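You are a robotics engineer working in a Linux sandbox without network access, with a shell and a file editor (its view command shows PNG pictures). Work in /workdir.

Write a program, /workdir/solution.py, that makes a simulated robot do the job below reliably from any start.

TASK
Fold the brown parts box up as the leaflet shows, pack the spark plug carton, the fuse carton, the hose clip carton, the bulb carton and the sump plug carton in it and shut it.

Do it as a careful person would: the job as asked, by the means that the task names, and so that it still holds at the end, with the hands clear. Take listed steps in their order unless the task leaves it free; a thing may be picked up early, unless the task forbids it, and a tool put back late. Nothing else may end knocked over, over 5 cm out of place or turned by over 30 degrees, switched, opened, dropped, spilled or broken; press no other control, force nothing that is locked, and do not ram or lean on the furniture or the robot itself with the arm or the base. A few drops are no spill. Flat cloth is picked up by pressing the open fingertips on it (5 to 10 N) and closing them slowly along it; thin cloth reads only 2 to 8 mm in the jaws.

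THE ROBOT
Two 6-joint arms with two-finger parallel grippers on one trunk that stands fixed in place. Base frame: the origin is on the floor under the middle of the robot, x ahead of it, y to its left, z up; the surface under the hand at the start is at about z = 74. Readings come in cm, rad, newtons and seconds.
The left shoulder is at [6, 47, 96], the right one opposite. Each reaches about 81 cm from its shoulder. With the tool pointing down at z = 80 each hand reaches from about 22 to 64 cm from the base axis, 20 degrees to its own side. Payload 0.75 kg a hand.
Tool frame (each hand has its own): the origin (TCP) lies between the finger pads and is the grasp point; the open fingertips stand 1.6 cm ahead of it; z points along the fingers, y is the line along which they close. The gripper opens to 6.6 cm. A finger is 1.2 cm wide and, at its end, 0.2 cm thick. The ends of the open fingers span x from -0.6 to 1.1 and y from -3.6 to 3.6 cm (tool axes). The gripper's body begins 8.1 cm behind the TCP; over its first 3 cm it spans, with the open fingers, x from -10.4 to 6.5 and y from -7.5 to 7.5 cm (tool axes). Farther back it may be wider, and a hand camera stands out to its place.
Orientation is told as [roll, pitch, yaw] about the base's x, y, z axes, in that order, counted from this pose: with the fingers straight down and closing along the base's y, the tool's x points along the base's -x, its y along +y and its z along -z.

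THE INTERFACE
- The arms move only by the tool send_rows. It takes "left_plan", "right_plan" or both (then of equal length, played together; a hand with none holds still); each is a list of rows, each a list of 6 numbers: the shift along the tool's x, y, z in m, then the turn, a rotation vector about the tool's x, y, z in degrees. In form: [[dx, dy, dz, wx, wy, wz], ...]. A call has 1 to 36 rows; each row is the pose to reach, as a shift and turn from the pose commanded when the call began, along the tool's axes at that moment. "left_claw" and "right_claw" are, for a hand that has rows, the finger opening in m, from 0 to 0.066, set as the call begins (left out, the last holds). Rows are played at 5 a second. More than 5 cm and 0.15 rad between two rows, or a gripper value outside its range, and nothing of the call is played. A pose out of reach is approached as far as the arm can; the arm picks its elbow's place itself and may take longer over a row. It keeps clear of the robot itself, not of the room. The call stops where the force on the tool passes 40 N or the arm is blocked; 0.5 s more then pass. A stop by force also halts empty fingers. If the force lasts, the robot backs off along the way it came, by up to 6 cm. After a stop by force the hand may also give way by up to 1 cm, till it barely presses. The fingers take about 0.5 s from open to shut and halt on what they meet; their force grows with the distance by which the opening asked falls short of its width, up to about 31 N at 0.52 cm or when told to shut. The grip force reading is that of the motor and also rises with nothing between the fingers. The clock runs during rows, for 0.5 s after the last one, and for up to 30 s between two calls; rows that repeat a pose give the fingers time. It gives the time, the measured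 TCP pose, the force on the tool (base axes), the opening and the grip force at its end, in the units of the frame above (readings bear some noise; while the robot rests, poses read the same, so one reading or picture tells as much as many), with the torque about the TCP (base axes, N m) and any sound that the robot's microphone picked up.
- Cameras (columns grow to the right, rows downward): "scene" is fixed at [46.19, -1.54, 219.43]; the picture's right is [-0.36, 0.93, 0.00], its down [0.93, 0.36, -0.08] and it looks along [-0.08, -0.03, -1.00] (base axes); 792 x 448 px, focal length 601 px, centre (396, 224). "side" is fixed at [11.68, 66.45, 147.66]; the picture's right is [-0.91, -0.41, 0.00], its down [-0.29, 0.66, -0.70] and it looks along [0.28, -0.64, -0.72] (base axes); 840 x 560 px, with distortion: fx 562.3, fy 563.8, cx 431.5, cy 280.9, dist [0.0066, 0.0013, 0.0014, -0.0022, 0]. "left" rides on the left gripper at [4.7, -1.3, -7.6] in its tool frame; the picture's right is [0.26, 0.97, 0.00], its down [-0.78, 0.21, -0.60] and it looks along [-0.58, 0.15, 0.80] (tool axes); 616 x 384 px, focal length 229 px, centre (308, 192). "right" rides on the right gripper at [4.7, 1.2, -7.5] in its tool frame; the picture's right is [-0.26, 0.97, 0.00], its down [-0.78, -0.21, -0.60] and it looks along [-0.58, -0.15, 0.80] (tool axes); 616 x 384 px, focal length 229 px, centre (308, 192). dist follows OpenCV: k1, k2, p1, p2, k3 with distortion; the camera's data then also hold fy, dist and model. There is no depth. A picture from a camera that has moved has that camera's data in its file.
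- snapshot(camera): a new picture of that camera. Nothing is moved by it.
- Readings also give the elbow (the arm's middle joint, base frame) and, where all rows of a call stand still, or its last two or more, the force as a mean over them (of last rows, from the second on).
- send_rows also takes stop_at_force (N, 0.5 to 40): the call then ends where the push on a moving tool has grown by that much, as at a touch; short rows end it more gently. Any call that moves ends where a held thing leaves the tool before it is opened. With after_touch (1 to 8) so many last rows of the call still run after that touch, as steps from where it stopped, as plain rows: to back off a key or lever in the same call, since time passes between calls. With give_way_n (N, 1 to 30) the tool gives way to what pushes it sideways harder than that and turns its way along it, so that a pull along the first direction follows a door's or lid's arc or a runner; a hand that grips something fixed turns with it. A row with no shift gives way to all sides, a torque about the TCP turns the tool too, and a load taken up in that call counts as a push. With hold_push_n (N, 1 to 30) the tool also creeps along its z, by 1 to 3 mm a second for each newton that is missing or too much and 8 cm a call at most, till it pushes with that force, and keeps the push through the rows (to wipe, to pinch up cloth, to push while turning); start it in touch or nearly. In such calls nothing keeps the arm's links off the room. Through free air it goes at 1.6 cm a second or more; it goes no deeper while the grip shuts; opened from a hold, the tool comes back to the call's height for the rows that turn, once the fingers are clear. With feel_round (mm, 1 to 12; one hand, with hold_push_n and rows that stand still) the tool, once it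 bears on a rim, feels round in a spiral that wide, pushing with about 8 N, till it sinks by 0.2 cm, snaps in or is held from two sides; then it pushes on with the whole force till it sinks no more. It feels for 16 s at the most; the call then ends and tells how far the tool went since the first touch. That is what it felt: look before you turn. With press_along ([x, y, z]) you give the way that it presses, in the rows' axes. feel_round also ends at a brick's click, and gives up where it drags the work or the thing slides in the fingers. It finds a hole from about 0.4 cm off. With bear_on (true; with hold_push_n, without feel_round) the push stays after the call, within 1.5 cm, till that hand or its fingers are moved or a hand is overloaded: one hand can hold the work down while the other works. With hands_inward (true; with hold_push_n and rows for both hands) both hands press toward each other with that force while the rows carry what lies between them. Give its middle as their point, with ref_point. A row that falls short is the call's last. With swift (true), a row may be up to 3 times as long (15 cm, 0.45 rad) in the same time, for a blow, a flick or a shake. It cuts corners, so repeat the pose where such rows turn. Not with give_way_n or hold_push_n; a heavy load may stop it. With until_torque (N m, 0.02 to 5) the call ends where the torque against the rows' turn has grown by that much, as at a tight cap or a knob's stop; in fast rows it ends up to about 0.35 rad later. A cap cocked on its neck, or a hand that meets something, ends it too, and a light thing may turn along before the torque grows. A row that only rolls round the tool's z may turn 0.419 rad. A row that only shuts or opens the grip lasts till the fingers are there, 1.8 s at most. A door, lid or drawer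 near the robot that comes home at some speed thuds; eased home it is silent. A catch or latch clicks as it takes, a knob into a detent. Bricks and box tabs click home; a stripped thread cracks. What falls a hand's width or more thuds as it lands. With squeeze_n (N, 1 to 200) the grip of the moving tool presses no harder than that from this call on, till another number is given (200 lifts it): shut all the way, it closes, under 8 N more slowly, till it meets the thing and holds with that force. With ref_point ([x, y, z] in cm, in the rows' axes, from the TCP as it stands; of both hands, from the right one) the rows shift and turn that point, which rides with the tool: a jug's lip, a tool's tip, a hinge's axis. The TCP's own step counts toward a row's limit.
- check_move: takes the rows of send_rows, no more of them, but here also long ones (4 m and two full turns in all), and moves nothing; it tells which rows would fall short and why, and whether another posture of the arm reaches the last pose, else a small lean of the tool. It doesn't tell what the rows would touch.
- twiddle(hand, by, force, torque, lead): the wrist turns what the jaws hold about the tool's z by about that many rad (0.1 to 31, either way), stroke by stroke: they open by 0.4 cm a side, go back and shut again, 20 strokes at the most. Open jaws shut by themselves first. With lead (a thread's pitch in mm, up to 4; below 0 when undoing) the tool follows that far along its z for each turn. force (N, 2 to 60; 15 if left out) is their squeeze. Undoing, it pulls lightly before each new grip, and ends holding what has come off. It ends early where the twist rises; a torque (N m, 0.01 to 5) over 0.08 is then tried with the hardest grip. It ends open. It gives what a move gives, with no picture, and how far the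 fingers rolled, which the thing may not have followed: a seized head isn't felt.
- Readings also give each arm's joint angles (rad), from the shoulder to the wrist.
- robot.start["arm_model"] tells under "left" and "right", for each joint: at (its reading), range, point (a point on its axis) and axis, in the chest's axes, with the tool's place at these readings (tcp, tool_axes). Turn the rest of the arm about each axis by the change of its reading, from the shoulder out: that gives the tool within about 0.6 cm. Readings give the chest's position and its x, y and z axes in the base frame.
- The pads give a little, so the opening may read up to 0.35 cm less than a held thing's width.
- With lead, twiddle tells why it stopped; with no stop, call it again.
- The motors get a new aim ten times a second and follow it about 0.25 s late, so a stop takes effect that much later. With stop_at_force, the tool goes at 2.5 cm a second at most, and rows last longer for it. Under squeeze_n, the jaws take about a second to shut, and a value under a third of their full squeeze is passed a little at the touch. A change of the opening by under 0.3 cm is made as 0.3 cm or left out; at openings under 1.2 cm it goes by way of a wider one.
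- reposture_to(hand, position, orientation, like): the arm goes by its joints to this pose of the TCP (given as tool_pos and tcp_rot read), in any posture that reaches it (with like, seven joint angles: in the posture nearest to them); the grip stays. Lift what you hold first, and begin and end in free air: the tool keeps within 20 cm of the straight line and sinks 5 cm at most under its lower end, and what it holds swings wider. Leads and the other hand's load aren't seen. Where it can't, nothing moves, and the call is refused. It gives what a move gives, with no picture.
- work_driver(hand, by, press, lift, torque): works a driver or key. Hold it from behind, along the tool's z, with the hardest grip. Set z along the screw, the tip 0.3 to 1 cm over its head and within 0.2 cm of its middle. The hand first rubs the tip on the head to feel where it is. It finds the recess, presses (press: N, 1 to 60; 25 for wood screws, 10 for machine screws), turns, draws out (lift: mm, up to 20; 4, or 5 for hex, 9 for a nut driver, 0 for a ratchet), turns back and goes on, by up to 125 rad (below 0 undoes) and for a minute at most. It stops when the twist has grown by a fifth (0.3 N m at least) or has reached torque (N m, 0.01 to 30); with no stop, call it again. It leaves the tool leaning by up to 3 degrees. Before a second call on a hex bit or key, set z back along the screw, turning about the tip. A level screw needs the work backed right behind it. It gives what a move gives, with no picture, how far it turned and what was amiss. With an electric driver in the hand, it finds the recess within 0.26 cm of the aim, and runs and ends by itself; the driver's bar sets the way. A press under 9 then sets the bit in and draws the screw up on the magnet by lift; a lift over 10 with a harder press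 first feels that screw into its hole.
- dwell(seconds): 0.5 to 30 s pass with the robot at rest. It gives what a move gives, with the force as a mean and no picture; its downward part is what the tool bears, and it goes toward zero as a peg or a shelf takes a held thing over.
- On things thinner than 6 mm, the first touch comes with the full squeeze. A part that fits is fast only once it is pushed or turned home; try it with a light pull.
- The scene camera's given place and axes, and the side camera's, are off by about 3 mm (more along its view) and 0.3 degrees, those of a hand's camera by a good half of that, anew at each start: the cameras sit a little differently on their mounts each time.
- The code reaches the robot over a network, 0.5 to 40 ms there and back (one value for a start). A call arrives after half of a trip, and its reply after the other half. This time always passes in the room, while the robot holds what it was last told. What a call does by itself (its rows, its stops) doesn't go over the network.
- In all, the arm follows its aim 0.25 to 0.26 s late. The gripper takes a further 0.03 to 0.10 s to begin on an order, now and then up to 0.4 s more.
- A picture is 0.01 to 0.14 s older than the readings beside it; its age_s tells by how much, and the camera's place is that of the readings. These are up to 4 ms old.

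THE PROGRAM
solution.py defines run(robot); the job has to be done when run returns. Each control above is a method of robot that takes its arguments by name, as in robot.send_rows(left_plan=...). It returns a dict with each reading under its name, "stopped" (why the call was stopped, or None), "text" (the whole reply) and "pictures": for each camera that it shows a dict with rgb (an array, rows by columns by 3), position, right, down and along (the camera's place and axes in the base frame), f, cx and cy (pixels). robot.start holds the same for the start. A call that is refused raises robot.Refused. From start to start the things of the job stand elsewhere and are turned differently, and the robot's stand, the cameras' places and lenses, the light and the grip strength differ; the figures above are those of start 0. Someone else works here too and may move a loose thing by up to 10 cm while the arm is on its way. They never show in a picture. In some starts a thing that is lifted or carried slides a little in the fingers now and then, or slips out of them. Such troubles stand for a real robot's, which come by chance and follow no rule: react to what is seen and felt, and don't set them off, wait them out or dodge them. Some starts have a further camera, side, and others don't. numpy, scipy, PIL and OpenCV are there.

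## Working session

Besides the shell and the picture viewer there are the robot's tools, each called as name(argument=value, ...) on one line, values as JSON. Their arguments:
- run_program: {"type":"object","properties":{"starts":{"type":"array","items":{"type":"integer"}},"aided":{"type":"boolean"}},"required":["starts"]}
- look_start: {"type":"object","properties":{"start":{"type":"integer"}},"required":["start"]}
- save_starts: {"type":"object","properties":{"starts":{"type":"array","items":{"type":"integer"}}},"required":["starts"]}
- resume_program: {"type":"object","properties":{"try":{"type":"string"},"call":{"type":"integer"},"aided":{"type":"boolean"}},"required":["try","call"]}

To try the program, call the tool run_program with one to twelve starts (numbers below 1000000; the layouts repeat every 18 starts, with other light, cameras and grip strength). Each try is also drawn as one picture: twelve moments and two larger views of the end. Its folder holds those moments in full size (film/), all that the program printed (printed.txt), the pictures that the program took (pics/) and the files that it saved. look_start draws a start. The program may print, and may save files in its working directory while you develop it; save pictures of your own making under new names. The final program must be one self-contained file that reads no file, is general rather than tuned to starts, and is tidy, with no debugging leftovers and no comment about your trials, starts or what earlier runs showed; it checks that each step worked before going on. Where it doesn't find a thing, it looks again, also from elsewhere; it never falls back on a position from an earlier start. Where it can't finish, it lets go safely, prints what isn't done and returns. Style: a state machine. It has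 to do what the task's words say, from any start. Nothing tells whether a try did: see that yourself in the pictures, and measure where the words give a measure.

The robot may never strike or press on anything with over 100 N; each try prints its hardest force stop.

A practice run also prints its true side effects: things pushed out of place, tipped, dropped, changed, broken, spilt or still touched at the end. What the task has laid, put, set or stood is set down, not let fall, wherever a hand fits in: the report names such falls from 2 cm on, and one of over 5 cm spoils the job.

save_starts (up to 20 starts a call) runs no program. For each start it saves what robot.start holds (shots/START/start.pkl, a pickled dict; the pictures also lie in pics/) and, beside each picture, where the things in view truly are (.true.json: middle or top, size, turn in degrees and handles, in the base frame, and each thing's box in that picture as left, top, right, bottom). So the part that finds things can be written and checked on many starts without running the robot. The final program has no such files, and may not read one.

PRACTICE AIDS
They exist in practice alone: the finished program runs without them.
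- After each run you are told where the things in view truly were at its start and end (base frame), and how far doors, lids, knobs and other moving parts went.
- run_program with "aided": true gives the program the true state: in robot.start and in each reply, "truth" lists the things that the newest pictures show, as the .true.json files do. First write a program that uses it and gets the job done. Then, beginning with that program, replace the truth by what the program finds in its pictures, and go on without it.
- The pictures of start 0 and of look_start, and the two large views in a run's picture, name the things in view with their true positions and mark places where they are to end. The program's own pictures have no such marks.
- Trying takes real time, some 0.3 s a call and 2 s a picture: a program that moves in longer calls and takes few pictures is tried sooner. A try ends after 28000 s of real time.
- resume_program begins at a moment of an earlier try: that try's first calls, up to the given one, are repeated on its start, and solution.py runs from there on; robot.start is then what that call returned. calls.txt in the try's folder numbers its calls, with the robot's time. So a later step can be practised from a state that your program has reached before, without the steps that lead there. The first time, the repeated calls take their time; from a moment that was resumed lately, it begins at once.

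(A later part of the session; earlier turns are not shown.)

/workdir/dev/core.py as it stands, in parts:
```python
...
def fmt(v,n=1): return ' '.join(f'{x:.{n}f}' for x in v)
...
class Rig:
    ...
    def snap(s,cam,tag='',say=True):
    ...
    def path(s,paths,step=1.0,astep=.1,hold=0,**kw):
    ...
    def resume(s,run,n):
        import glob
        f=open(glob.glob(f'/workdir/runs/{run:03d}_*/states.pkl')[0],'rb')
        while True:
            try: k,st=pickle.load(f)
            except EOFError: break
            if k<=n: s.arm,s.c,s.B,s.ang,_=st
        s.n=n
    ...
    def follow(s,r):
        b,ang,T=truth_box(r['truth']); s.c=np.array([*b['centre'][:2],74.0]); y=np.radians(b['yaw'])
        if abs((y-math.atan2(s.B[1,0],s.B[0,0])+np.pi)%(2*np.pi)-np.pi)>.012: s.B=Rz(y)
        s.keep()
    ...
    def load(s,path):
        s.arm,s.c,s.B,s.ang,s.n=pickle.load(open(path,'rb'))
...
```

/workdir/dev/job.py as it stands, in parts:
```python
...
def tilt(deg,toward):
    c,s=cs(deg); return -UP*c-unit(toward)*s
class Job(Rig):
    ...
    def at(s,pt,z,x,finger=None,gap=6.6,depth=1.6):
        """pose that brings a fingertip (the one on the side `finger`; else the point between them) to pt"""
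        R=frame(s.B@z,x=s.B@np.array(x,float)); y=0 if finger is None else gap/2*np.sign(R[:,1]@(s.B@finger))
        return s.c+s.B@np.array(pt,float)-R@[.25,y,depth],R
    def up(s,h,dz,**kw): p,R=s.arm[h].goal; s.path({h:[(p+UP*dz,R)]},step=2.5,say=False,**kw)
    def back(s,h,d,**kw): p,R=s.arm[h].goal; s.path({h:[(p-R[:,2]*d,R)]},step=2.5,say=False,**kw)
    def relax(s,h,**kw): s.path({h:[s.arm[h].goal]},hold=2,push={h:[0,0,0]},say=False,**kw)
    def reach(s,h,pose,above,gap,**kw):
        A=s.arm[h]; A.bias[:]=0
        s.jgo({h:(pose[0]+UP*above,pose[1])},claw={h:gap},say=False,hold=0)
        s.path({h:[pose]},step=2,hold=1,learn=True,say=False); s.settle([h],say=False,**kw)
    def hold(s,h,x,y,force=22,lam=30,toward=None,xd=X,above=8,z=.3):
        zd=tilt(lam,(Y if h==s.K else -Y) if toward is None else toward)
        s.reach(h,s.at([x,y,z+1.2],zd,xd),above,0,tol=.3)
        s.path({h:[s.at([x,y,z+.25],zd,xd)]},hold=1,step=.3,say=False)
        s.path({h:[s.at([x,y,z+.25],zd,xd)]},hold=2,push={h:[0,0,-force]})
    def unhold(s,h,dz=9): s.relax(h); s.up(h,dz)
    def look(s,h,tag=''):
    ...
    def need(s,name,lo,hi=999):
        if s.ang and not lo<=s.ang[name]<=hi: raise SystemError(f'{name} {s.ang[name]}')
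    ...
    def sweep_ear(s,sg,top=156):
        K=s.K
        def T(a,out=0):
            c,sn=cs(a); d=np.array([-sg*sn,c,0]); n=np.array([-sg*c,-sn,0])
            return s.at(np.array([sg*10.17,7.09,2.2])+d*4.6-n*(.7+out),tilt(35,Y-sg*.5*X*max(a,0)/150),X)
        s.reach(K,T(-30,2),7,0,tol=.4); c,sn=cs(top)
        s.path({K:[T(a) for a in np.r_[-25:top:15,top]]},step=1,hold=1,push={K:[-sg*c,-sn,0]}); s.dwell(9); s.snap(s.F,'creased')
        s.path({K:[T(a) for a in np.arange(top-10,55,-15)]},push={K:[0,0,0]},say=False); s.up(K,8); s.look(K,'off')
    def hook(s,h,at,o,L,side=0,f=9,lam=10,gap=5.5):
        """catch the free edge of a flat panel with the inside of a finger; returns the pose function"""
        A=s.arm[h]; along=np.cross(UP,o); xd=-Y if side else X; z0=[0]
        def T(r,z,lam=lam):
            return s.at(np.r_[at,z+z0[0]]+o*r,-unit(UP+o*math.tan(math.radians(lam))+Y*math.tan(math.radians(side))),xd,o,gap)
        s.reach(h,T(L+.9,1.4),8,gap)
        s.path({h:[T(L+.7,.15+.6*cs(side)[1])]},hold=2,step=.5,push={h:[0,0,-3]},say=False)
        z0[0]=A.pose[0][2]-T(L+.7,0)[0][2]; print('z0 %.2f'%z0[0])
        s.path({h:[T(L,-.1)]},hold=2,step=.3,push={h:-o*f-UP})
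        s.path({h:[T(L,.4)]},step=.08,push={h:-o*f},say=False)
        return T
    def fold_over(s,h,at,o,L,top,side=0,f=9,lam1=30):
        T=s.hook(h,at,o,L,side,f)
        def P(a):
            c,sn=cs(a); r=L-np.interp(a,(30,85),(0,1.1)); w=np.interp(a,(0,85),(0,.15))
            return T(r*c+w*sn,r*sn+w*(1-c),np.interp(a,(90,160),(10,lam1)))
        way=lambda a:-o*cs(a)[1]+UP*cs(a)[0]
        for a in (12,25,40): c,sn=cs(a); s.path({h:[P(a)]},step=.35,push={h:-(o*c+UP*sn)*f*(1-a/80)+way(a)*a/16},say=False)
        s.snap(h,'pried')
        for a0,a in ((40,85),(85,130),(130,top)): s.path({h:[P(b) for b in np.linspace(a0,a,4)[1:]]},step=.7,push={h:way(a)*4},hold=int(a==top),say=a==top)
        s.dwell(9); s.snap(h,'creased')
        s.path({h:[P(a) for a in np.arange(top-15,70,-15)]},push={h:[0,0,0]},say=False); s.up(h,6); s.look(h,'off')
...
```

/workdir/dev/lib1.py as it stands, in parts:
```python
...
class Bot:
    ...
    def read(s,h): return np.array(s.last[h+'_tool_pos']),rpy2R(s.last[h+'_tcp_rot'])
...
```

```bash
cd /workdir; cat dev/lib1.py dev/vis1.py dev/coll.py dev/dry.py dev/wrap.py dev/show.py dev/t.py solution.py
```

```text
import numpy as np, cv2, math, os, pickle, time, json
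from scipy.spatial.transform import Rotation as Rot
np.set_printoptions(suppress=True,precision=2,linewidth=200)
R0=np.diag([-1.,1.,-1.])
HANDS=('left','right')
SH={'left':np.array([6,47,96.]),'right':np.array([6,-47,96.])}
LIM=np.array([[-3.054,3.054],[-1.815,1.222],[0.035,3.107],[-3.054,3.054],[-1.833,2.199],[-3.054,3.054]])
def rpy2R(r): return Rot.from_euler('xyz',r).as_matrix()@R0
def unit(v): v=np.array(v,float); return v/np.linalg.norm(v)
def rotv(v,deg): return Rot.from_rotvec(unit(v)*np.radians(deg)).as_matrix()
def Rz(a): c,s=math.cos(a),math.sin(a); return np.array([[c,-s,0],[s,c,0],[0,0,1]])
def Ry(a): c,s=math.cos(a),math.sin(a); return np.array([[c,0,s],[0,1,0],[-s,0,c]])
def Rx(a): c,s=math.cos(a),math.sin(a); return np.array([[1,0,0],[0,c,-s],[0,s,c]])
def frame(z,x=None,y=None):
    z=unit(z)
    if x is not None: x=unit(np.array(x)-z*(z@x)); y=np.cross(z,x)
    else: y=unit(np.array(y)-z*(z@y)); x=np.cross(y,z)
    return np.column_stack([x,y,z])
def fk(h,q):
    g=-1 if h=='left' else 1
    R=Rz(g*q[0])@Ry(q[1]); e=SH[h]+R@[5.955,0,30]; R=R@Ry(q[2]); w=e+R@[0,0,30]
    R=R@Rz(g*q[3])@Ry(q[4])@Rz(g*q[5])
    return w+R[:,2]*19.97,R,e,w
def ik(h,p,R,near=None):
    g=-1 if h=='left' else 1
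    w=np.array(p)-R[:,2]*19.97-SH[h]; a=math.atan2(w[1],w[0]); r=math.hypot(w[0],w[1]); d=np.linalg.norm(w)
    L1=math.hypot(5.955,30); o=math.atan2(5.955,30); c=(d*d-L1*L1-900)/(2*L1*30)
    if abs(c)>1: return None
    b=math.acos(c); q2=b+o; q1=math.atan2(r,w[2])-math.atan2(30*math.sin(b),L1+30*math.cos(b))-o
    M=(Rz(a)@Ry(q1+q2)).T@R
    q4=math.acos(np.clip(M[2,2],-1,1)); q3=math.atan2(M[1,2],M[0,2]); q5=math.atan2(M[2,1],-M[2,0])
    wrap=lambda x:(x+np.pi)%(2*np.pi)-np.pi
    c=[np.array([g*a,q1,q2,g*q3,q4,g*q5]),np.array([g*a,q1,q2,g*wrap(q3+np.pi),-q4,g*wrap(q5+np.pi)])]
    if near is None: return c[0]
    return min(c,key=lambda q:np.abs(q-near).sum())
def joints(r,h): return np.delete(np.array(r[h+'_joint angles']),2)
class Bot:
    def __init__(s,robot):
        s.r=robot; s.last=robot.start; s.log=[]
        s.cmd={h:s.read(h) for h in HANDS}
    def read(s,h): return np.array(s.last[h+'_tool_pos']),rpy2R(s.last[h+'_tcp_rot'])
    def snap(s,cam,tag=''):
        r=s.r.snapshot(camera=cam)
        s.log.append(dict(tag=tag,cam=cam,pic=r['pictures'][cam],truth=r.get('truth'),state={k:v for k,v in s.last.items() if k not in('pictures','truth')}))
        pickle.dump(s.log,open('log.pkl','wb'))
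        return r
    def go(s,goals,step=3.0,astep=0.12,claw=None,hold=0,**kw):
        n=1
        for h,(p,R) in goals.items():
            p0,Ra=s.cmd[h]
            n=max(n,math.ceil(np.linalg.norm(np.array(p)-p0)/step),math.ceil(Rot.from_matrix(Ra.T@R).magnitude()/astep))
        assert n+hold<=36
        a={}
        for h,(p,R) in goals.items():
            q=ik(h,p,R); assert q is not None,('reach',h,p)
            p0,Ra=s.cmd[h]; d=Ra.T@(np.array(p)-p0)/100; w=Rot.from_matrix(Ra.T@R).as_rotvec(degrees=True)
            a[h+'_plan']=[[float(x) for x in np.r_[d,w]*min(k,n)/n] for k in range(1,n+1+hold)]
            s.cmd[h]=(np.array(p,float),R)
        for h,c in (claw or {}).items(): a[h+'_claw']=c/100
        s.last=s.r.send_rows(**a,**kw)
        for h in goals:
            p,R=s.read(h)
            print(h,'t',s.last['clock'],'cmd',s.cmd[h][0],'err',p-s.cmd[h][0],Rot.from_matrix(R@s.cmd[h][1].T).as_rotvec(degrees=True),'F',s.last[h+'_ft_force'],'gap',s.last[h+'_finger_gap'],s.last['stopped'])
        extra=[l for l in s.last['text'].split('\n') if not l.startswith(('left','right','chest','clock'))]
        if extra: print('   ',extra)
        return s.last
from lib1 import *
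TH=0.3
def mirror(p): return [(-x,y) for x,y in p][::-1]
def whole(p): return p+mirror(p)
def _panels():
    P={}
    P['floor']=(None,None,None,whole([(10.17,-7.42),(10.17,7.42)]))
    P['front']=('floor',(0,-7.42),(-1,0),whole([(10.2,-12.72),(10.2,-7.42)]))
    P['top']=('front',(0,-12.72),(-1,0),whole([(9.85,-13.4),(9.85,-12.72)]))
    P['inner']=('top',(0,-13.4),(-1,0),whole([(3.8,-18.57),(4.0,-18.87),(7.2,-18.87),(7.4,-18.57),(9.62,-18.57),(9.85,-13.4)]))
    P['back']=('floor',(0,7.42),(1,0),whole([(10.2,7.42),(10.2,12.69)]))
    P['lid']=('back',(0,12.69),(1,0),whole([(9.75,12.69),(9.75,26.49)]))
    P['flap']=('lid',(0,26.49),(1,0),whole([(9.2,26.49),(8.05,31.0)]))
    for s,g in (('+',1),('-',-1)):
        m=(lambda p:p) if g>0 else mirror
        P['side'+s]=('floor',(g*10.17,0),(0,-g),m([(10.17,-7.09),(15.48,-7.09),(15.48,7.09),(10.17,7.09)]))
        P['fear'+s]=('side'+s,(0,-7.09),(-1,0),m([(10.48,-13.08),(14.25,-13.08),(15.27,-11.15),(15.27,-7.09),(10.48,-7.09)]))
        P['bear'+s]=('side'+s,(0,7.09),(1,0),m([(10.48,7.09),(15.27,7.09),(15.27,11.15),(14.25,13.08),(10.48,13.08)]))
        P['wing'+s]=('lid',(g*9.69,0),(0,-g),m([(9.69,13.25),(10.64,13.5),(11.3,13.95),(12.19,14.85),(13.3,16.5),(14.2,18.2),(14.2,24.15),(9.69,25.95)]))
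    return {n:dict(parent=a,at=None if b is None else np.array([*b,TH/2]),axis=None if c is None else np.array([*c,0.]),poly=np.array(d)) for n,(a,b,c,d) in P.items()}
PANELS=_panels(); NAMES=list(PANELS)
TRUE={'front':'front wall','top':'wall top','inner':'inner wall','back':'back wall','lid':'lid','flap':'lid flap','side+':'right side','side-':'left side','fear+':'right front ear','fear-':'left front ear','bear+':'right back ear','bear-':'left back ear','wing+':'right lid wing','wing-':'left lid wing'}
def frames(ang):
    F={}
    for n,p in PANELS.items():
        if p['parent'] is None: F[n]=(np.eye(3),np.zeros(3)); continue
        R,t=F[p['parent']]; a=math.radians(ang.get(n,0)); H=Rx(a*p['axis'][0]) if p['axis'][0] else Ry(a*p['axis'][1])
        F[n]=(R@H,t+R@(p['at']-H@p['at']))
    return F
def _samples(step=0.5):
    I,P,T=[],[],[]
    for i,n in enumerate(NAMES):
        poly=PANELS[n]['poly']
        for a,b in zip(poly,np.roll(poly,-1,0)):
            L=np.linalg.norm(b-a); k=int(L/step)
            for j in range(k): I.append(i);P.append(a+(b-a)*(j+.5)/k);T.append((b-a)/L)
    for g in (1,-1):
        for x in np.arange(4.1,7.3,.5):
            I+=[0,0];P+=[(g*x,-6.56),(g*x,-7.08)];T+=[(1,0),(-1,0)]
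    P=np.c_[np.array(P),np.full(len(I),TH/2)];T=np.c_[np.array(T),np.zeros(len(I))]
    return np.array(I),P,T,np.c_[T[:,1],-T[:,0],T[:,2]]
SI,SP,ST,SO=_samples()
def inpoly(poly,p):
    a=poly[None];b=np.roll(poly,-1,0)[None];x=p[:,0,None];y=p[:,1,None]
    with np.errstate(all='ignore'):
        return (((a[...,1]>y)!=(b[...,1]>y))&(x<a[...,0]+(y-a[...,1])*(b[...,0]-a[...,0])/(b[...,1]-a[...,1]))).sum(1)%2==1
def cast(F,eye,P,skip=None):
    """distance ratio to, and index of, the first panel on the rays eye->P"""
    best=np.full(len(P),np.inf);who=np.full(len(P),-1)
    for i,n in enumerate(NAMES):
        R,t=F[n];e=R.T@(eye-t);d=(P-eye)@R
        with np.errstate(all='ignore'): s=(TH/2-e[2])/d[:,2]
        q=e[:2]+s[:,None]*d[:,:2]
        ok=(s>0)&(s<best)&inpoly(PANELS[n]['poly'],q)
        if i==0: ok&=~((abs(abs(q[:,0])-5.6)<1.8)&(abs(q[:,1]+6.82)<.26))
        if skip is not None: ok&=skip!=i
        best[ok]=s[ok];who[ok]=i
    return best,who
class View:
    def __init__(s,pic):
        s.pic=pic; s.p=np.array(pic['position'],float); M=np.column_stack([pic['right'],pic['down'],pic['along']]); s.R=Rot.from_matrix(M).as_matrix()
        im=cv2.GaussianBlur(pic['rgb'].astype(np.float32),(0,0),.6); s.sum=im.sum(2); s.d=im[...,0]-im[...,2]; s.c=s.d/(s.sum+40)
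    def px(s,C):
        k=s.pic; z=np.maximum(C[...,2],.5); x=C[...,0]/z;y=C[...,1]/z
        if 'dist' in k:
            k1,k2,p1,p2,k3=k['dist'];r=x*x+y*y;g=1+r*(k1+r*(k2+r*k3))
            x,y=x*g+2*p1*x*y+p2*(r+2*x*x),y*g+p1*(r+2*y*y)+2*p2*x*y
        return np.stack([x*k['f']+k['cx']-.5,y*k.get('fy',k['f'])+k['cy']-.5],-1)
    def get(s,im,uv): return cv2.remap(im,uv[...,0].astype(np.float32),uv[...,1].astype(np.float32),cv2.INTER_LINEAR,borderMode=cv2.BORDER_CONSTANT,borderValue=0)
def place(F,idx,P,vec=False):
    R=np.array([F[n][0] for n in NAMES])[idx]; out=np.einsum('nij,nj->ni',R,P)
    return out if vec else out+np.array([F[n][1] for n in NAMES])[idx]
def outline(v,F,eye,R):
    """visible silhouette samples; eye,R = camera in the box frame"""
    P=place(F,SI,SP);O=place(F,SI,SO,1);T=place(F,SI,ST,1);N=np.cross(O,T)
    m=np.cross(T,P-eye);m/=np.linalg.norm(m,axis=1)[:,None];m*=np.sign((m*O).sum(1))[:,None]
    side=np.sign((m*N).sum(1)); loc=SP+np.c_[0*side,0*side,side*TH/2*.6]; P=place(F,SI,loc)
    C=(P-eye)@R; uv=v.px(C); h,w=v.c.shape
    ok=(C[:,2]>2)&(uv[:,0]>3)&(uv[:,0]<w-4)&(uv[:,1]>3)&(uv[:,1]<h-4)
    k=np.flatnonzero(ok)
    s,_=cast(F,eye,P[k],SI[k]); k=k[s>1-.6/C[k,2]]
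    s,who=cast(F,eye,P[k]+m[k]*.2); _,who2=cast(F,eye,P[k]+m[k]*.38); k=k[(who<0)&(who2<0)]
    t=v.px((P[k]+T[k]*.05-eye)@R)-uv[k]; n=np.c_[t[:,1],-t[:,0]]; n/=np.linalg.norm(n,axis=1)[:,None]+1e-9
    n*=np.sign(((v.px((P[k]+m[k]*.05-eye)@R)-uv[k])*n).sum(1))[:,None]
    return k,loc[k],uv[k],n
def search(v,uv,n,rng):
    t=np.arange(-rng-4,rng+4.01,.5); g=uv[:,None]+n[:,None]*t[None,:,None]
    c=v.get(v.c,g);d=v.get(v.d,g)
    ok=(c[:,2:-14]>.09)&(np.minimum(c[:,12:-4],c[:,15:-1])<-.035)
    e=np.where(ok,d[:,6:-10]-d[:,10:-6],0); tt=t[8:-8]
    pk=(e>8)&(e>=np.roll(e,1,1))&(e>=np.roll(e,-1,1))
    j=np.argmax(pk*e*np.exp(-(tt/rng)**2),1); i=np.arange(len(j)); good=pk[i,j]
    w=e[i[:,None],np.clip(j[:,None]+np.arange(-2,3),0,len(tt)-1)].clip(0)**2
    return good,tt[j]+.5*(w@np.arange(-2,3))/(w.sum(1)+1e-9)
def fit_cam(v,ang,eye,R,pivot,sp=1.0,sr=5.0,ranges=(40,30,20,12,8,5,4,3)):
    F=frames(ang); x=np.zeros(6); sig=np.r_[[sp]*3,[np.radians(sr)]*3]
    def cam(x):
        D=Rot.from_rotvec(x[3:]).as_matrix(); return pivot+D@(eye-pivot)+x[:3],D@R
    for rng in ranges:
        e,Rc=cam(x); k,loc,uv,n=outline(v,F,e,Rc)
        if len(k)<10: return None
        g,t=search(v,uv,n,rng)
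        if g.sum()<10: return None
        P=place(F,SI[k][g],loc[g]);n=n[g];tgt=uv[g]+n*t[g,None]
        def res(x):
            e,Rc=cam(x); return ((v.px((P-e)@Rc)-tgt)*n).sum(1)
        for it in range(4):
            r=res(x);J=np.stack([(res(x+d)-r)/1e-4 for d in np.eye(6)*1e-4],1)
            sc=max(.7,rng/6);w=1/(1+(r/sc)**2)/sc**2/4
            H=J.T@(J*w[:,None])+np.diag(sig**-2); x=x-np.linalg.solve(H,J.T@(w*r)+x/sig**2)
    r=res(x)
    return dict(x=x,cam=cam(x),n=int((abs(r)<1.5).sum()),tot=len(k),rms=float(np.sqrt(np.mean(r[abs(r)<1.5]**2))),H=H)
def truth_box(truth):
    T={t['name']:t for t in (truth['things'] if isinstance(truth,dict) else truth)}
    b=T.get('brown parts box')
    ang={n:T['brown parts box '+m]['now'] for n,m in TRUE.items() if 'brown parts box '+m in T}
    return b,ang,T
from core import *
from scipy.spatial.distance import cdist
def grid(x,y,z,step=1.2):
    a=[np.linspace(l,h,max(2,int((h-l)/step)+2)) for l,h in (x,y,z)]
    return np.stack(np.meshgrid(*a),-1).reshape(-1,3)
BODY=np.vstack([grid((-1.5,2),(-7.5,7.5),(-10,-7.2)),grid((2,6.8),(-2.6,2.6),(-10,-7.2)),grid((-11.2,-6.5),(-2.2,2.2),(-13.3,-9)),grid((-6.5,-2),(-1.5,1.5),(-15,-12)),grid((-3,3),(-3,3),(-22,-10),2)])
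def finger(gap,g):
    P=[]
    for t in np.r_[0,.5,1:8.9:.78]:
        w=min(.6+.32*t,2.7) if t<7 else 1.8
        P+=[(.25+a*w,g*(gap/2+.07*t+b*min(.2+.43*t,2.4)),1.6-t) for a in (-1,0,1) for b in (0,1)]
    return np.array(P)
def hand(p,R,gap,fingers=True): return p+(np.vstack([BODY,finger(gap,1),finger(gap,-1)]) if fingers else BODY)@R.T
def report(g,poses,tag=''):
    out=tag; P={}
    for h,(p,R,gap) in poses.items():
        A=g.arm[h]
        try: q=A.solve(p,R,np.array([.9,.3,1.2,0,1.2,0])); w=fk(h,q)[3]; out+=f' | {h[0]} q {np.round(q,1)} reach {np.linalg.norm(w-SH[h]):.0f}'
        except Exception as e: out+=' | '+str(e)
        P[h]=hand(p,R,gap); b=hand(p,R,gap,False)
        out+=f' low {b[:,2].min()-74:.1f} plat {np.hypot((P[h][:,0]-18).clip(0),(P[h][:,2]-83.3).clip(0)).min():.1f} X {P[h][:,0].max():.0f}'
    if len(P)==2: out+=f' | apart {cdist(*P.values()).min():.1f}'
    print(out)
class Fake:
    start=pickle.load(open('/workdir/shots/2/start.pkl','rb'))
from job import *
from coll import hand,cdist,Fake
import job,builtins
class Dry(Job):
    def __init__(s,c=(39.5,4),yaw=180,state=None):
        Rig.__init__(s,Fake); s.load('/workdir/runs/007_start2/cal.state'); s.c=np.array([*c,74.]); s.B=Rz(np.radians(yaw)); s.clear()
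        if state: s.resume(*state)
    def clear(s): s.w=dict(apart=99,low=99,plat=99,leaf=0,q1=0,roll=0,q4=9,wall=99)
    def snap(s,*a,**k): pass
    def dwell(s,t): pass
    def keep(s): pass
    def need(s,*a): pass
    def settle(s,*a,**k): pass
    def play(s,Q,claw=None,push=None,**kw):
        n=max(map(len,Q.values())); w=s.w
        for h,c in (claw or {}).items(): s.arm[h].gap=c
        for k in range(n):
            for h,q in Q.items():
                A=s.arm[h]; q=q[min(k,len(q)-1)]
                if abs(q-A.qd).max()>.5: print('JUMP',h,A.qd,q)
                A.q=A.qd=q; w['q1']=max(w['q1'],q[1]); w['roll']=max(w['roll'],abs(q[5])); w['q4']=min(w['q4'],abs(q[4]))
            P={h:hand(*A.pose,A.gap) for h,A in s.arm.items()}; w['apart']=min(w['apart'],cdist(*P.values()).min())
            for h in Q:
                b=hand(*s.arm[h].pose,0,False); p=P[h]; w['low']=min(w['low'],b[:,2].min()-74)
                w['plat']=min(w['plat'],np.hypot((p[:,0]-18).clip(0),(p[:,2]-83.3).clip(0)).min()); w['leaf']=max(w['leaf'],(p[:,0]-.8*(p[:,2]-74)).max())
                l=abs((b-s.c)@s.B); w['wall']=min(w['wall'],np.linalg.norm((l-[10.3,7.6,5.6]).clip(0),axis=1).min())
    def do(s,name,*a,**k):
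        s.clear(); pr=builtins.print; builtins.print=lambda *a,**k:pr(*a) if a and a[0]=='JUMP' else None
        try: getattr(s,name)(*a,**k); err=''
        except Exception as e: err=repr(e)
        builtins.print=pr; print(f'{name}{a}',' '.join(f'{k} {v:.1f}' if k!='q1' else f'q1 {v:.2f}' for k,v in s.w.items()),err)
if __name__=='__main__':
    g=Dry(); g.do('hold',g.K,0,2.5)
    for sg in (1,-1): g.do('lift_ear',sg); g.do('raise_side',sg); g.do('crease_side',sg)
    for sg in (-1,1): g.do('fold_ear',g.F,sg,-1)
from job import *
import traceback
def practice(body):
    def run(robot):
        sys.stdout=open('out.txt','w',buffering=1); t0=time.time()
        try: body(robot)
        except SystemError as e: print('ABORT',e)
        except Exception: print(traceback.format_exc()[-700:])
        print('real %.0f'%(time.time()-t0))
    return run
import sys; sys.path.insert(0,'/workdir/dev')
from core import *
L=[l for l in loadlog(int(sys.argv[1])) if l['tag'] not in('cal','start')]
if len(sys.argv)>2 and sys.argv[2]!='-': L=[l for l in L if any(str(l['n'])==a or l['tag']==a or l['cam']==a for a in sys.argv[2].split(','))]
W=int(sys.argv[3]) if len(sys.argv)>3 else 480; H=W*3//4; ims=[]
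for l in L:
    im=l['pic']['rgb'][:,:,::-1]
    if l['cam'] in HANDS: im=im[::-1,::-1][:,52:-52]
    else:
        v=View(l['pic']); c=np.array([38,0,80.]); u=v.px((c-v.p)@v.R); r=30*l['pic']['f']/np.linalg.norm(c-v.p)
        im=cv2.getRectSubPix(np.ascontiguousarray(im),(int(2*r),int(1.5*r)),(float(u[0]),float(u[1])))
    im=cv2.resize(im,(W,H),interpolation=cv2.INTER_CUBIC); im=(255*(im/255.)**.7).astype(np.uint8)
    cv2.putText(im,f"{l['n']} {l['tag']}",(4,16),0,.55,(0,255,255),2); ims.append(im)
k=min(len(ims),1920//W)
while len(ims)%k: ims.append(ims[0]*0)
cv2.imwrite('/workdir/dev/v.png',np.vstack([np.hstack(ims[i:i+k]) for i in range(0,len(ims),k)]))
from dry import *
g=Dry(state=(35,233)); F,K=g.F,g.K
g.do('relax',K); g.do('back',K,6); g.do('up',K,5)
for sg in (1,-1): g.do('sweep_ear',sg)
g.do('reach',K,g.at([0,26,12],tilt(20,Y),X),2,0); g.do('unhold',F,5); g.do('hold',F,0,16,lam=38)
for sg in (1,-1): g.do('fold_over',K,(sg*9.69,22),sg*X,4.51,158,side=28,lam1=10)
g.do('fold_over',K,(0,26.49),Y,4.51,175)
g.do('unhold',F); g.do('hold',F,0,0,lam=22); g.do('raise_back')
import sys; sys.path.insert(0,'/workdir/dev')
from wrap import *
@practice
def run(robot):
    g=Job(robot); g.resume(30,206); F,K=g.F,g.K; s=g
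    for c in ((88,18,100),(88,22,115),(88,35,120),(88,48,120),(89,60,119)):
        P,gap=s.W(c); s.path({F:[P]},claw={F:gap},step=.5,astep=.06,hold=1,push={F:[0,0,-3 if c[2]<110 else 0]},say=False)
    print(s.arm[K].F)
    g.clamp(); g.seat()
    g.up(K,8); g.resync(K); g.resync(F)
```

View /workdir/start0/pics/000_scene.png

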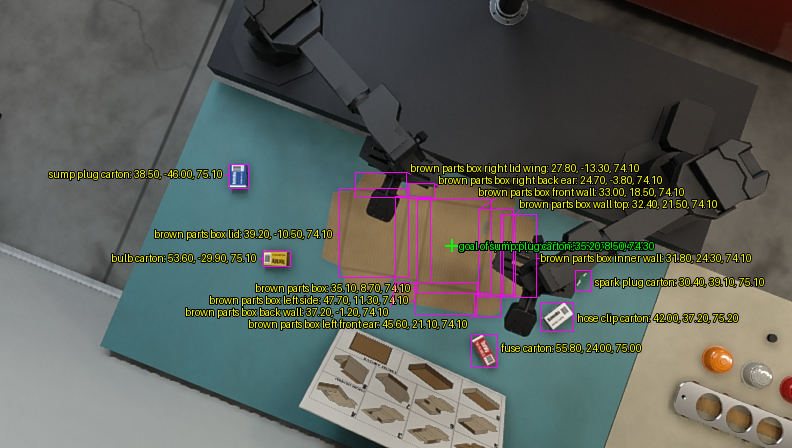

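```bash
cd /workdir; python3 dev/show.py 35 off 640; cat runs/035_start2/out.txt | tail -30; ls runs/035_start2; cd dev; python3 t.py
```

```text
   !! ['stopped in row 4 (left hand): the held thing left the tool; the commanded pose is now the measured one']
   !! ['stopped in row 4 (left hand): the held thing left the tool; the commanded pose is now the measured one']
[ 2.5 -0.1 15. ]
(215) l 5.6 -6.8 2.6 off 0.19 0.25 0.71 F 1 -1 3 g0.8
[216] shut 39.9 3.7 179 0 front=91 top=55 inner=124 side+=91 side-=91 fear+=90 fear-=90 bear-=-29
(219) r -2.8 -6.9 0.9 off 0.50 -0.53 0.17 F 4 10 2 g0.0
(220) r -2.7 -7.0 0.4 off 0.65 -0.63 -0.11 F 1 5 15 g0.0
[221] held 40.5 4.2 -179 0 top=58 inner=121
[224] free  
(226) l 4.7 -6.0 5.8 off 0.19 -0.03 0.10 F 4 -7 12 g0.0
[227] touch  
(228) l 4.7 -5.9 5.7 off 0.19 0.10 0.15 F 3 -3 19 g0.0
[229] press  top=71 inner=109
   !! ['heard: click, click']
(230) l 4.7 -5.9 5.6 off 0.22 0.06 0.01 F 1 -1 27 g0.0
[231] press  top=80 inner=100
[233] press  
[236] off 40.5 4.3 -179 0 
[239] off 40.6 4.2 -179 0 
    fit 122 299 0.48 40.58 4.26 73.90 -178.7
resync right [0.01 0.   0.24]
resync left [-0.04  0.03 -0.01]
real 97
calls.txt
data.pkl
film
film.png
log.pkl
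out.txt
pics
printed.txt
solution.py
states.pkl
relax('right',) apart 4.1 low 2.4 plat 18.6 leaf 48.9 q1 1.16 roll 0.5 q4 0.7 wall 0.0 
back('right', 6) apart 5.3 low 4.0 plat 18.6 leaf 47.6 q1 1.08 roll 0.4 q4 0.7 wall 0.0 
up('right', 5) apart 7.2 low 9.5 plat 18.9 leaf 43.1 q1 0.90 roll 0.5 q4 0.7 wall 4.1 
sweep_ear(1,) apart 6.1 low 5.0 plat 0.3 leaf 41.2 q1 0.80 roll 0.4 q4 0.3 wall 2.0 
sweep_ear(-1,) apart 11.2 low 5.0 plat 14.4 leaf 58.2 q1 1.06 roll 0.6 q4 0.4 wall 1.6 
reach('right', (array([ 39.75, -22.75,  87.5 ]), array([[-1.  ,  0.02,  0.01],
       [ 0.02,  0.94,  0.34],
       [-0.  ,  0.34, -0.94]])), 2, 0) apart 20.9 low 14.3 plat 18.0 leaf 40.3 q1 0.55 roll 0.3 q4 0.7 wall 15.5 
unhold('left', 5) apart 30.3 low 5.1 plat 11.1 leaf 38.9 q1 0.55 roll 0.9 q4 0.7 wall 7.5 
hold('left', 0, 16) apart 5.8 low 2.9 plat 13.5 leaf 45.2 q1 1.13 roll 0.6 q4 0.7 wall 0.0 
fold_over('right', (9.69, 22), array([1., 0., 0.]), 4.51, 158) apart 4.2 low 4.4 plat 0.2 leaf 36.5 q1 0.42 roll 1.6 q4 0.2 wall 14.2 
fold_over('right', (-9.69, 22), array([-1., -0., -0.]), 4.51, 158) apart 1.9 low 4.4 plat 11.4 leaf 55.1 q1 0.90 roll 1.8 q4 0.5 wall 14.2 
fold_over('right', (0, 26.49), array([0., 1., 0.]), 4.51, 175) apart 2.5 low 6.0 plat 14.8 leaf 42.8 q1 0.57 roll 1.7 q4 0.6 wall 13.6 
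unhold('left',) apart 2.0 low 2.9 plat 15.2 leaf 45.2 q1 1.13 roll 0.6 q4 0.7 wall 0.0 
hold('left', 0, 0) apart 4.3 low 5.9 plat 15.4 leaf 43.8 q1 0.90 roll 0.6 q4 0.7 wall 1.3 
raise_back() apart 5.7 low 7.7 plat 14.9 leaf 42.6 q1 0.56 roll 0.6 q4 0.6 wall 12.6 
```

View /workdir/dev/v.png

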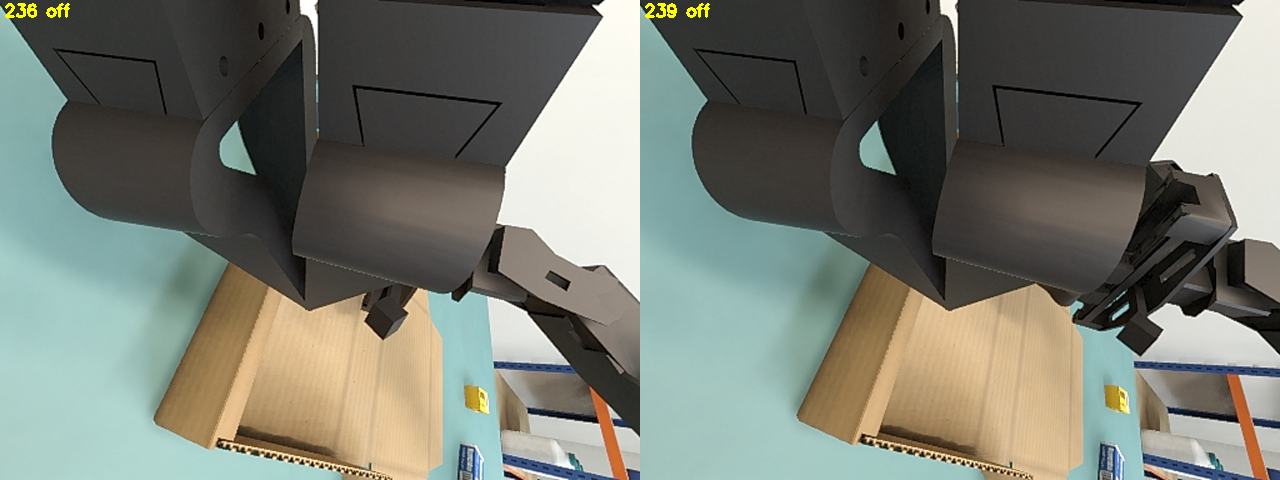

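```bash
cd /workdir/dev; python3 - <<'E'
import re
s=open('job.py').read()
s=s.replace("tilt(35,Y-sg*.5*X*max(a,0)/150),X)","tilt(35,Y-sg*.4*X),X)").replace("s.reach(K,T(-30,2),7,0,tol=.4)","s.reach(K,T(-30,1.3),7,0,tol=.4)")
s=s.replace("def hook(s,h,at,o,L,side=0,f=9,lam=10,gap=5.5):","def hook(s,h,at,o,L,side=0,f=9,lam=10,gap=6.2):")
s=s.replace("def fold_over(s,h,at,o,L,top,side=0,f=9,lam1=30):\n        T=s.hook(h,at,o,L,side,f)","def fold_over(s,h,at,o,L,top,side=0,f=9,lam0=10,lam1=30):\n        T=s.hook(h,at,o,L,side,f,lam0)").replace("(90,160),(10,lam1)","(90,160),(lam0,lam1)")
open('job.py','w').write(s)
s=open('t.py').read().replace("side=28,lam1=10","side=28,lam0=7,lam1=10"); open('t.py','w').write(s)
E
python3 t.py | grep -v '^  '; python3 - <<'E'
import json
T=json.load(open('/workdir/shots/2/pics/'+[f for f in __import__('os').listdir('/workdir/shots/2/pics') if 'scene' in f and 'true' in f][0]))
for t in (T['things'] if isinstance(T,dict) else T)[:30]:
    if 'lid' in t['name'] or t['name']=='brown parts box' or 'fuse' in t['name']: print(t)
if isinstance(T,dict): print({k:v for k,v in T.items() if k!='things'})
E
```

```text
relax('right',) apart 4.1 low 2.4 plat 18.6 leaf 48.9 q1 1.16 roll 0.5 q4 0.7 wall 0.0 
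back('right', 6) apart 5.3 low 4.0 plat 18.6 leaf 47.6 q1 1.08 roll 0.4 q4 0.7 wall 0.0 
up('right', 5) apart 7.2 low 9.5 plat 18.9 leaf 43.1 q1 0.90 roll 0.5 q4 0.7 wall 4.1 
sweep_ear(1,) apart 6.9 low 5.0 plat 2.9 leaf 41.5 q1 0.80 roll 0.4 q4 0.6 wall 2.7 
sweep_ear(-1,) apart 11.7 low 5.0 plat 15.1 leaf 53.4 q1 0.91 roll 0.5 q4 0.4 wall 2.0 
reach('right', (array([ 39.75, -22.75,  87.5 ]), array([[-1.  ,  0.02,  0.01],
unhold('left', 5) apart 30.3 low 5.1 plat 11.1 leaf 38.9 q1 0.55 roll 0.9 q4 0.7 wall 7.5 
hold('left', 0, 16) apart 5.8 low 2.9 plat 13.5 leaf 45.2 q1 1.13 roll 0.6 q4 0.7 wall 0.0 
fold_over('right', (9.69, 22), array([1., 0., 0.]), 4.51, 158) apart 4.0 low 4.4 plat 1.0 leaf 37.1 q1 0.42 roll 1.6 q4 0.3 wall 14.1 
fold_over('right', (-9.69, 22), array([-1., -0., -0.]), 4.51, 158) apart 2.6 low 4.4 plat 11.9 leaf 54.7 q1 0.86 roll 1.8 q4 0.6 wall 14.1 
fold_over('right', (0, 26.49), array([0., 1., 0.]), 4.51, 175) apart 1.8 low 6.2 plat 14.8 leaf 42.6 q1 0.55 roll 1.6 q4 0.6 wall 13.4 
unhold('left',) apart 1.7 low 2.9 plat 15.2 leaf 45.2 q1 1.13 roll 0.6 q4 0.7 wall 0.0 
hold('left', 0, 0) apart 3.9 low 5.9 plat 15.4 leaf 43.8 q1 0.90 roll 0.6 q4 0.7 wall 1.3 
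raise_back() apart 5.7 low 7.7 plat 14.9 leaf 42.6 q1 0.56 roll 0.6 q4 0.6 wall 12.6 
{'name': 'brown parts box', 'centre': [41.0, 2.0, 74.1], 'size': [20.3, 14.8, 0.3], 'yaw': 172.0, 'tilt': 0, 'foot_top_z': [74.0, 74.3], 'box': [347, 192, 449, 291]}
{'name': 'fuse carton', 'centre': [42.8, 44.6, 75.0], 'size': [7.0, 2.8, 2.0], 'yaw': 35.0, 'tilt': 0, 'foot_top_z': [74.0, 76.0], 'box': [258, 143, 270, 156]}
{'name': 'brown parts box lid', 'centre': [38.2, -17.5, 74.1], 'moves': 'turns', 'axis': [-0.99, 0.14, 0.0], 'pivot': [39.1, -10.6, 74.1], 'now': -0.0, 'shut_open': [90.0, 0.0], 'box': [410, 246, 508, 345]}
{'name': 'brown parts box right lid wing', 'centre': [26.5, -16.1, 74.1], 'handles': [[24.7, -17.1, 74.1]], 'moves': 'turns', 'axis': [0.14, 0.99, 0.0], 'pivot': [28.6, -16.1, 74.1], 'now': 0.0, 'shut_open': [90.0, 0.0], 'box': [409, 307, 451, 352]}
{'time_s': 0.0}
```

```bash
cd /workdir; cat > solution.py <<'E'
import sys; sys.path.insert(0,'/workdir/dev')
from wrap import *
@practice
def run(robot):
    g=Job(robot); g.resume(35,233); F,K=g.F,g.K; s=g
    g.relax(K); g.back(K,6); g.up(K,5); g.follow(g.snap(K,'start'))
    for sg in (1,-1): g.sweep_ear(sg); g.need('bear'+'+-'[sg<0],70)
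    g.reach(K,g.at([0,26,12],tilt(20,Y),X),2,0); g.unhold(F,5); g.hold(F,0,16,lam=38); g.look(K,'lid')
    for sg in (1,-1): g.fold_over(K,(sg*9.69,22),sg*X,4.51,158,side=28,lam0=7,lam1=10); g.need('wing'+'+-'[sg<0],60)
    g.fold_over(K,(0,26.49),Y,4.51,175); g.need('flap',60)
E
```

```text
(no output)
```

resume_program(try="035_start2", call=233, aided=true)

```text
start 2: the program ran to its end; ended at 500 s after 52 calls; force stops 0; side effects: kit box lid is still touched; picture: runs/036_start2/film.png
truly, at the start (base frame, cm): brown parts box middle [41.0, 2.0, 74.1], turned 172.0 degrees; spark plug carton middle [27.0, 41.8, 75.1], turned 19.0 degrees; brown parts box inside top [40.9, 1.8, 74.3], turned 172.0 degrees; fuse carton middle [42.8, 44.6, 75.0], turned 35.0 degrees; hose clip carton middle [54.2, 31.7, 75.2], turned 151.0 degrees; bulb carton middle [44.2, -41.0, 75.1], turned -85.0 degrees; sump plug carton middle [33.6, -35.9, 75.1], turned 161.0 degrees; brown parts box back wall middle [39.5, -8.0, 74.1], turned to -0.0 degrees (shut 90.0, open 0.0); brown parts box right back ear middle [26.9, -6.1, 74.1], turned to 0.0 degrees (shut 90.0, open 0.0); brown parts box right side middle [28.3, 3.8, 74.1], turned to 0.0 degrees (shut 90.0, open 0.0); brown parts box lid middle [38.2, -17.5, 74.1], turned to -0.0 degrees (shut 90.0, open 0.0); brown parts box right lid wing middle [26.5, -16.1, 74.1], turned to 0.0 degrees (shut 90.0, open 0.0); brown parts box inner wall middle [43.3, 17.8, 74.1], turned to -0.0 degrees (shut 90.0, open 0.0); brown parts box right front ear middle [29.7, 13.7, 74.1], turned to -0.0 degrees (shut 90.0, open 0.0); brown parts box wall top middle [42.9, 14.9, 74.1], turned to -0.0 degrees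 (shut 90.0, open 0.0); brown parts box left back ear middle [52.2, -9.8, 74.1], turned to 0.0 degrees (shut 90.0, open 0.0)
truly, at the end (base frame, cm): brown parts box middle [40.3, 4.5, 74.1], turned -176.0 degrees; spark plug carton middle [27.0, 41.8, 75.1], turned 19.0 degrees; brown parts box inside top [40.4, 4.3, 74.3], turned -176.0 degrees; fuse carton middle [42.8, 44.6, 75.0], turned 35.0 degrees; hose clip carton middle [54.2, 31.7, 75.2], turned 151.0 degrees; bulb carton middle [44.2, -41.0, 75.1], turned -85.0 degrees; sump plug carton middle [33.6, -35.9, 75.1], turned 161.0 degrees; brown parts box lid middle [41.7, -15.1, 74.1], turned to 0.1 degrees (shut 90.0, open 0.0); brown parts box back wall middle [41.0, -5.5, 74.1], turned to -0.1 degrees (shut 90.0, open 0.0); brown parts box left back ear middle [48.0, -1.7, 76.8], turned to 96.3 degrees (shut 90.0, open 0.0); brown parts box right back ear middle [33.6, -2.7, 76.8], turned to 97.3 degrees (shut 90.0, open 0.0); brown parts box right lid wing middle [30.0, -16.2, 74.2], turned to 0.2 degrees (shut 90.0, open 0.0); brown parts box left lid wing middle [53.4, -14.6, 74.2], turned to 0.3 degrees (shut 90.0, open 0.0); brown parts box lid flap middle [42.3, -24.1, 74.2], turned to 0.2 degrees (shut 90.0, open 0.0); brown parts box left side middle [50.4, 5.2, 76.8], turned to 90.7 degrees (shut 90.0, open 0.0); brown parts box right side middle [30.2, 3.8, 76.8], turned to 90.1 degrees (shut 90.0, open 0.0)
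truly, parts that move: brown parts box back wall turns from 90 (shut) to 0 (open) degrees: -0 at the start, -1 to 0.1 on the way, -0.1 at the end; brown parts box right back ear turns from 90 (shut) to 0 (open) degrees: 0 at the start, -24.2 to 163.4 on the way, 97.3 at the end; brown parts box right side turns from 90 (shut) to 0 (open) degrees: 0 at the start, 0 to 90.7 on the way, 90.1 at the end; brown parts box lid turns from 90 (shut) to 0 (open) degrees: -0 at the start, -0 to 0.1 on the way, 0.1 at the end; brown parts box right lid wing turns from 90 (shut) to 0 (open) degrees: 0 at the start, 0 to 0.2 on the way, 0.2 at the end; brown parts box inner wall turns from 90 (shut) to 0 (open) degrees: -0 at the start, -0 to 138.2 on the way, 86.8 at the end; brown parts box right front ear turns from 90 (shut) to 0 (open) degrees: -0 at the start, -0 to 90.1 on the way, 90 at the end; brown parts box wall top turns from 90 (shut) to 0 (open) degrees: -0 at the start, -0 to 93.8 on the way, 92.4 at the end
```

```bash
cd /workdir; cat runs/036_start2/out.txt
```

```text
[237] start 40.5 4.2 -179 0 front=90 top=82 inner=99 side+=90 side-=91 bear+=-24 bear-=-29
(240) r 8.1 2.9 2.2 off 0.44 -0.29 -0.02 F -1 -1 1 g0.0
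[242] creased 40.5 4.3 -179 0 top=89 inner=92 bear+=163
[245] off  fear+=90 bear+=97
(249) r -7.7 3.3 2.5 off -0.04 0.09 0.28 F 4 3 2 g0.0
[251] creased  top=93 inner=87 bear-=162
[254] off  fear-=90 bear-=96
(264) l -0.4 15.9 0.6 off -0.35 -0.07 0.02 F -1 3 22 g0.0
[265] lid 40.6 4.2 -179 0 
    fit 80 169 0.15 40.74 4.28 73.90 -179.0
z0 0.51
(272) r 10.4 22.5 0.9 off -0.70 0.48 0.12 F 13 2 5 g6.4
[277] pried 40.4 4.5 -176 0 
(280) r 3.1 22.8 2.3 off -0.44 0.80 -0.27 F 2 1 1 g6.2
[282] creased 40.3 4.5 -176 0 
[285] off  
    fit 84 118 0.34 40.52 4.48 73.73 -176.2
ABORT wing+ 0.2
real 152
```

```bash
cd /workdir; python3 dev/show.py 36 265,277,285,254 640; python3 - <<'E'
import pickle,sys
sys.path.insert(0,'/workdir/dev')
from core import *
f=open('/workdir/runs/036_start2/states.pkl','rb')
while True:
    try: k,(arm,c,B,ang,n)=pickle.load(f)
    except EOFError: break
    if 266<=k<=276:
        A=arm['right']; p,R=A.pose; g=A.goal
        tips=[B.T@(p+R@[.25+a,b*A.opening/2,1.6]-c) for b in (1,-1) for a in (-.6,.6)]
        print(k,*[fmt(t,2)+' |' for t in tips],'F',fmt(B.T@A.F),fmt(B.T@arm['left'].F))
E
```

```text
266 8.98 22.49 9.59 | 9.06 21.42 10.14 | 15.14 22.55 8.80 | 15.22 21.49 9.35 | F -1.9 -1.7 -0.7 -1.2 1.8 20.7
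267 9.08 22.51 1.60 | 9.15 21.45 2.15 | 15.24 22.53 0.83 | 15.31 21.47 1.38 | F 0.7 0.8 1.3 -1.0 1.5 21.5
268 9.09 22.52 1.94 | 9.16 21.46 2.50 | 15.26 22.55 1.22 | 15.33 21.49 1.78 | F -0.2 -0.3 -2.4 -0.8 2.3 20.5
269 8.83 22.54 1.99 | 8.90 21.48 2.55 | 14.99 22.54 1.22 | 15.06 21.48 1.78 | F 1.1 0.4 0.2 -1.0 3.2 20.4
270 8.91 22.53 1.80 | 8.97 21.47 2.36 | 15.07 22.52 1.05 | 15.14 21.45 1.60 | F 0.7 1.7 1.4 -1.4 2.7 21.4
271 8.76 22.50 1.00 | 8.83 21.44 1.56 | 14.92 22.53 0.23 | 15.00 21.47 0.79 | F 3.6 5.3 9.7 -1.1 0.8 21.3
272 7.25 23.13 1.00 | 7.28 22.07 1.57 | 13.56 22.90 0.25 | 13.59 21.84 0.81 | F 12.8 1.8 4.8 -2.6 4.1 20.6
273 5.56 24.35 1.71 | 5.56 23.28 2.27 | 11.69 23.86 0.85 | 11.69 22.80 1.41 | F -0.5 1.7 -0.9 -1.9 2.8 22.0
274 5.52 24.24 2.20 | 5.52 23.18 2.76 | 11.65 23.77 1.32 | 11.65 22.71 1.88 | F -0.5 -0.3 -1.1 -3.0 4.4 20.6
275 5.58 23.96 3.07 | 5.59 22.90 3.63 | 11.72 23.57 2.24 | 11.73 22.51 2.79 | F 0.4 0.7 -1.0 -3.9 5.5 19.8
276 5.42 23.60 3.97 | 5.44 22.53 4.52 | 11.57 23.30 3.14 | 11.59 22.23 3.70 | F 0.7 0.6 -1.7 -4.0 4.0 20.6
```

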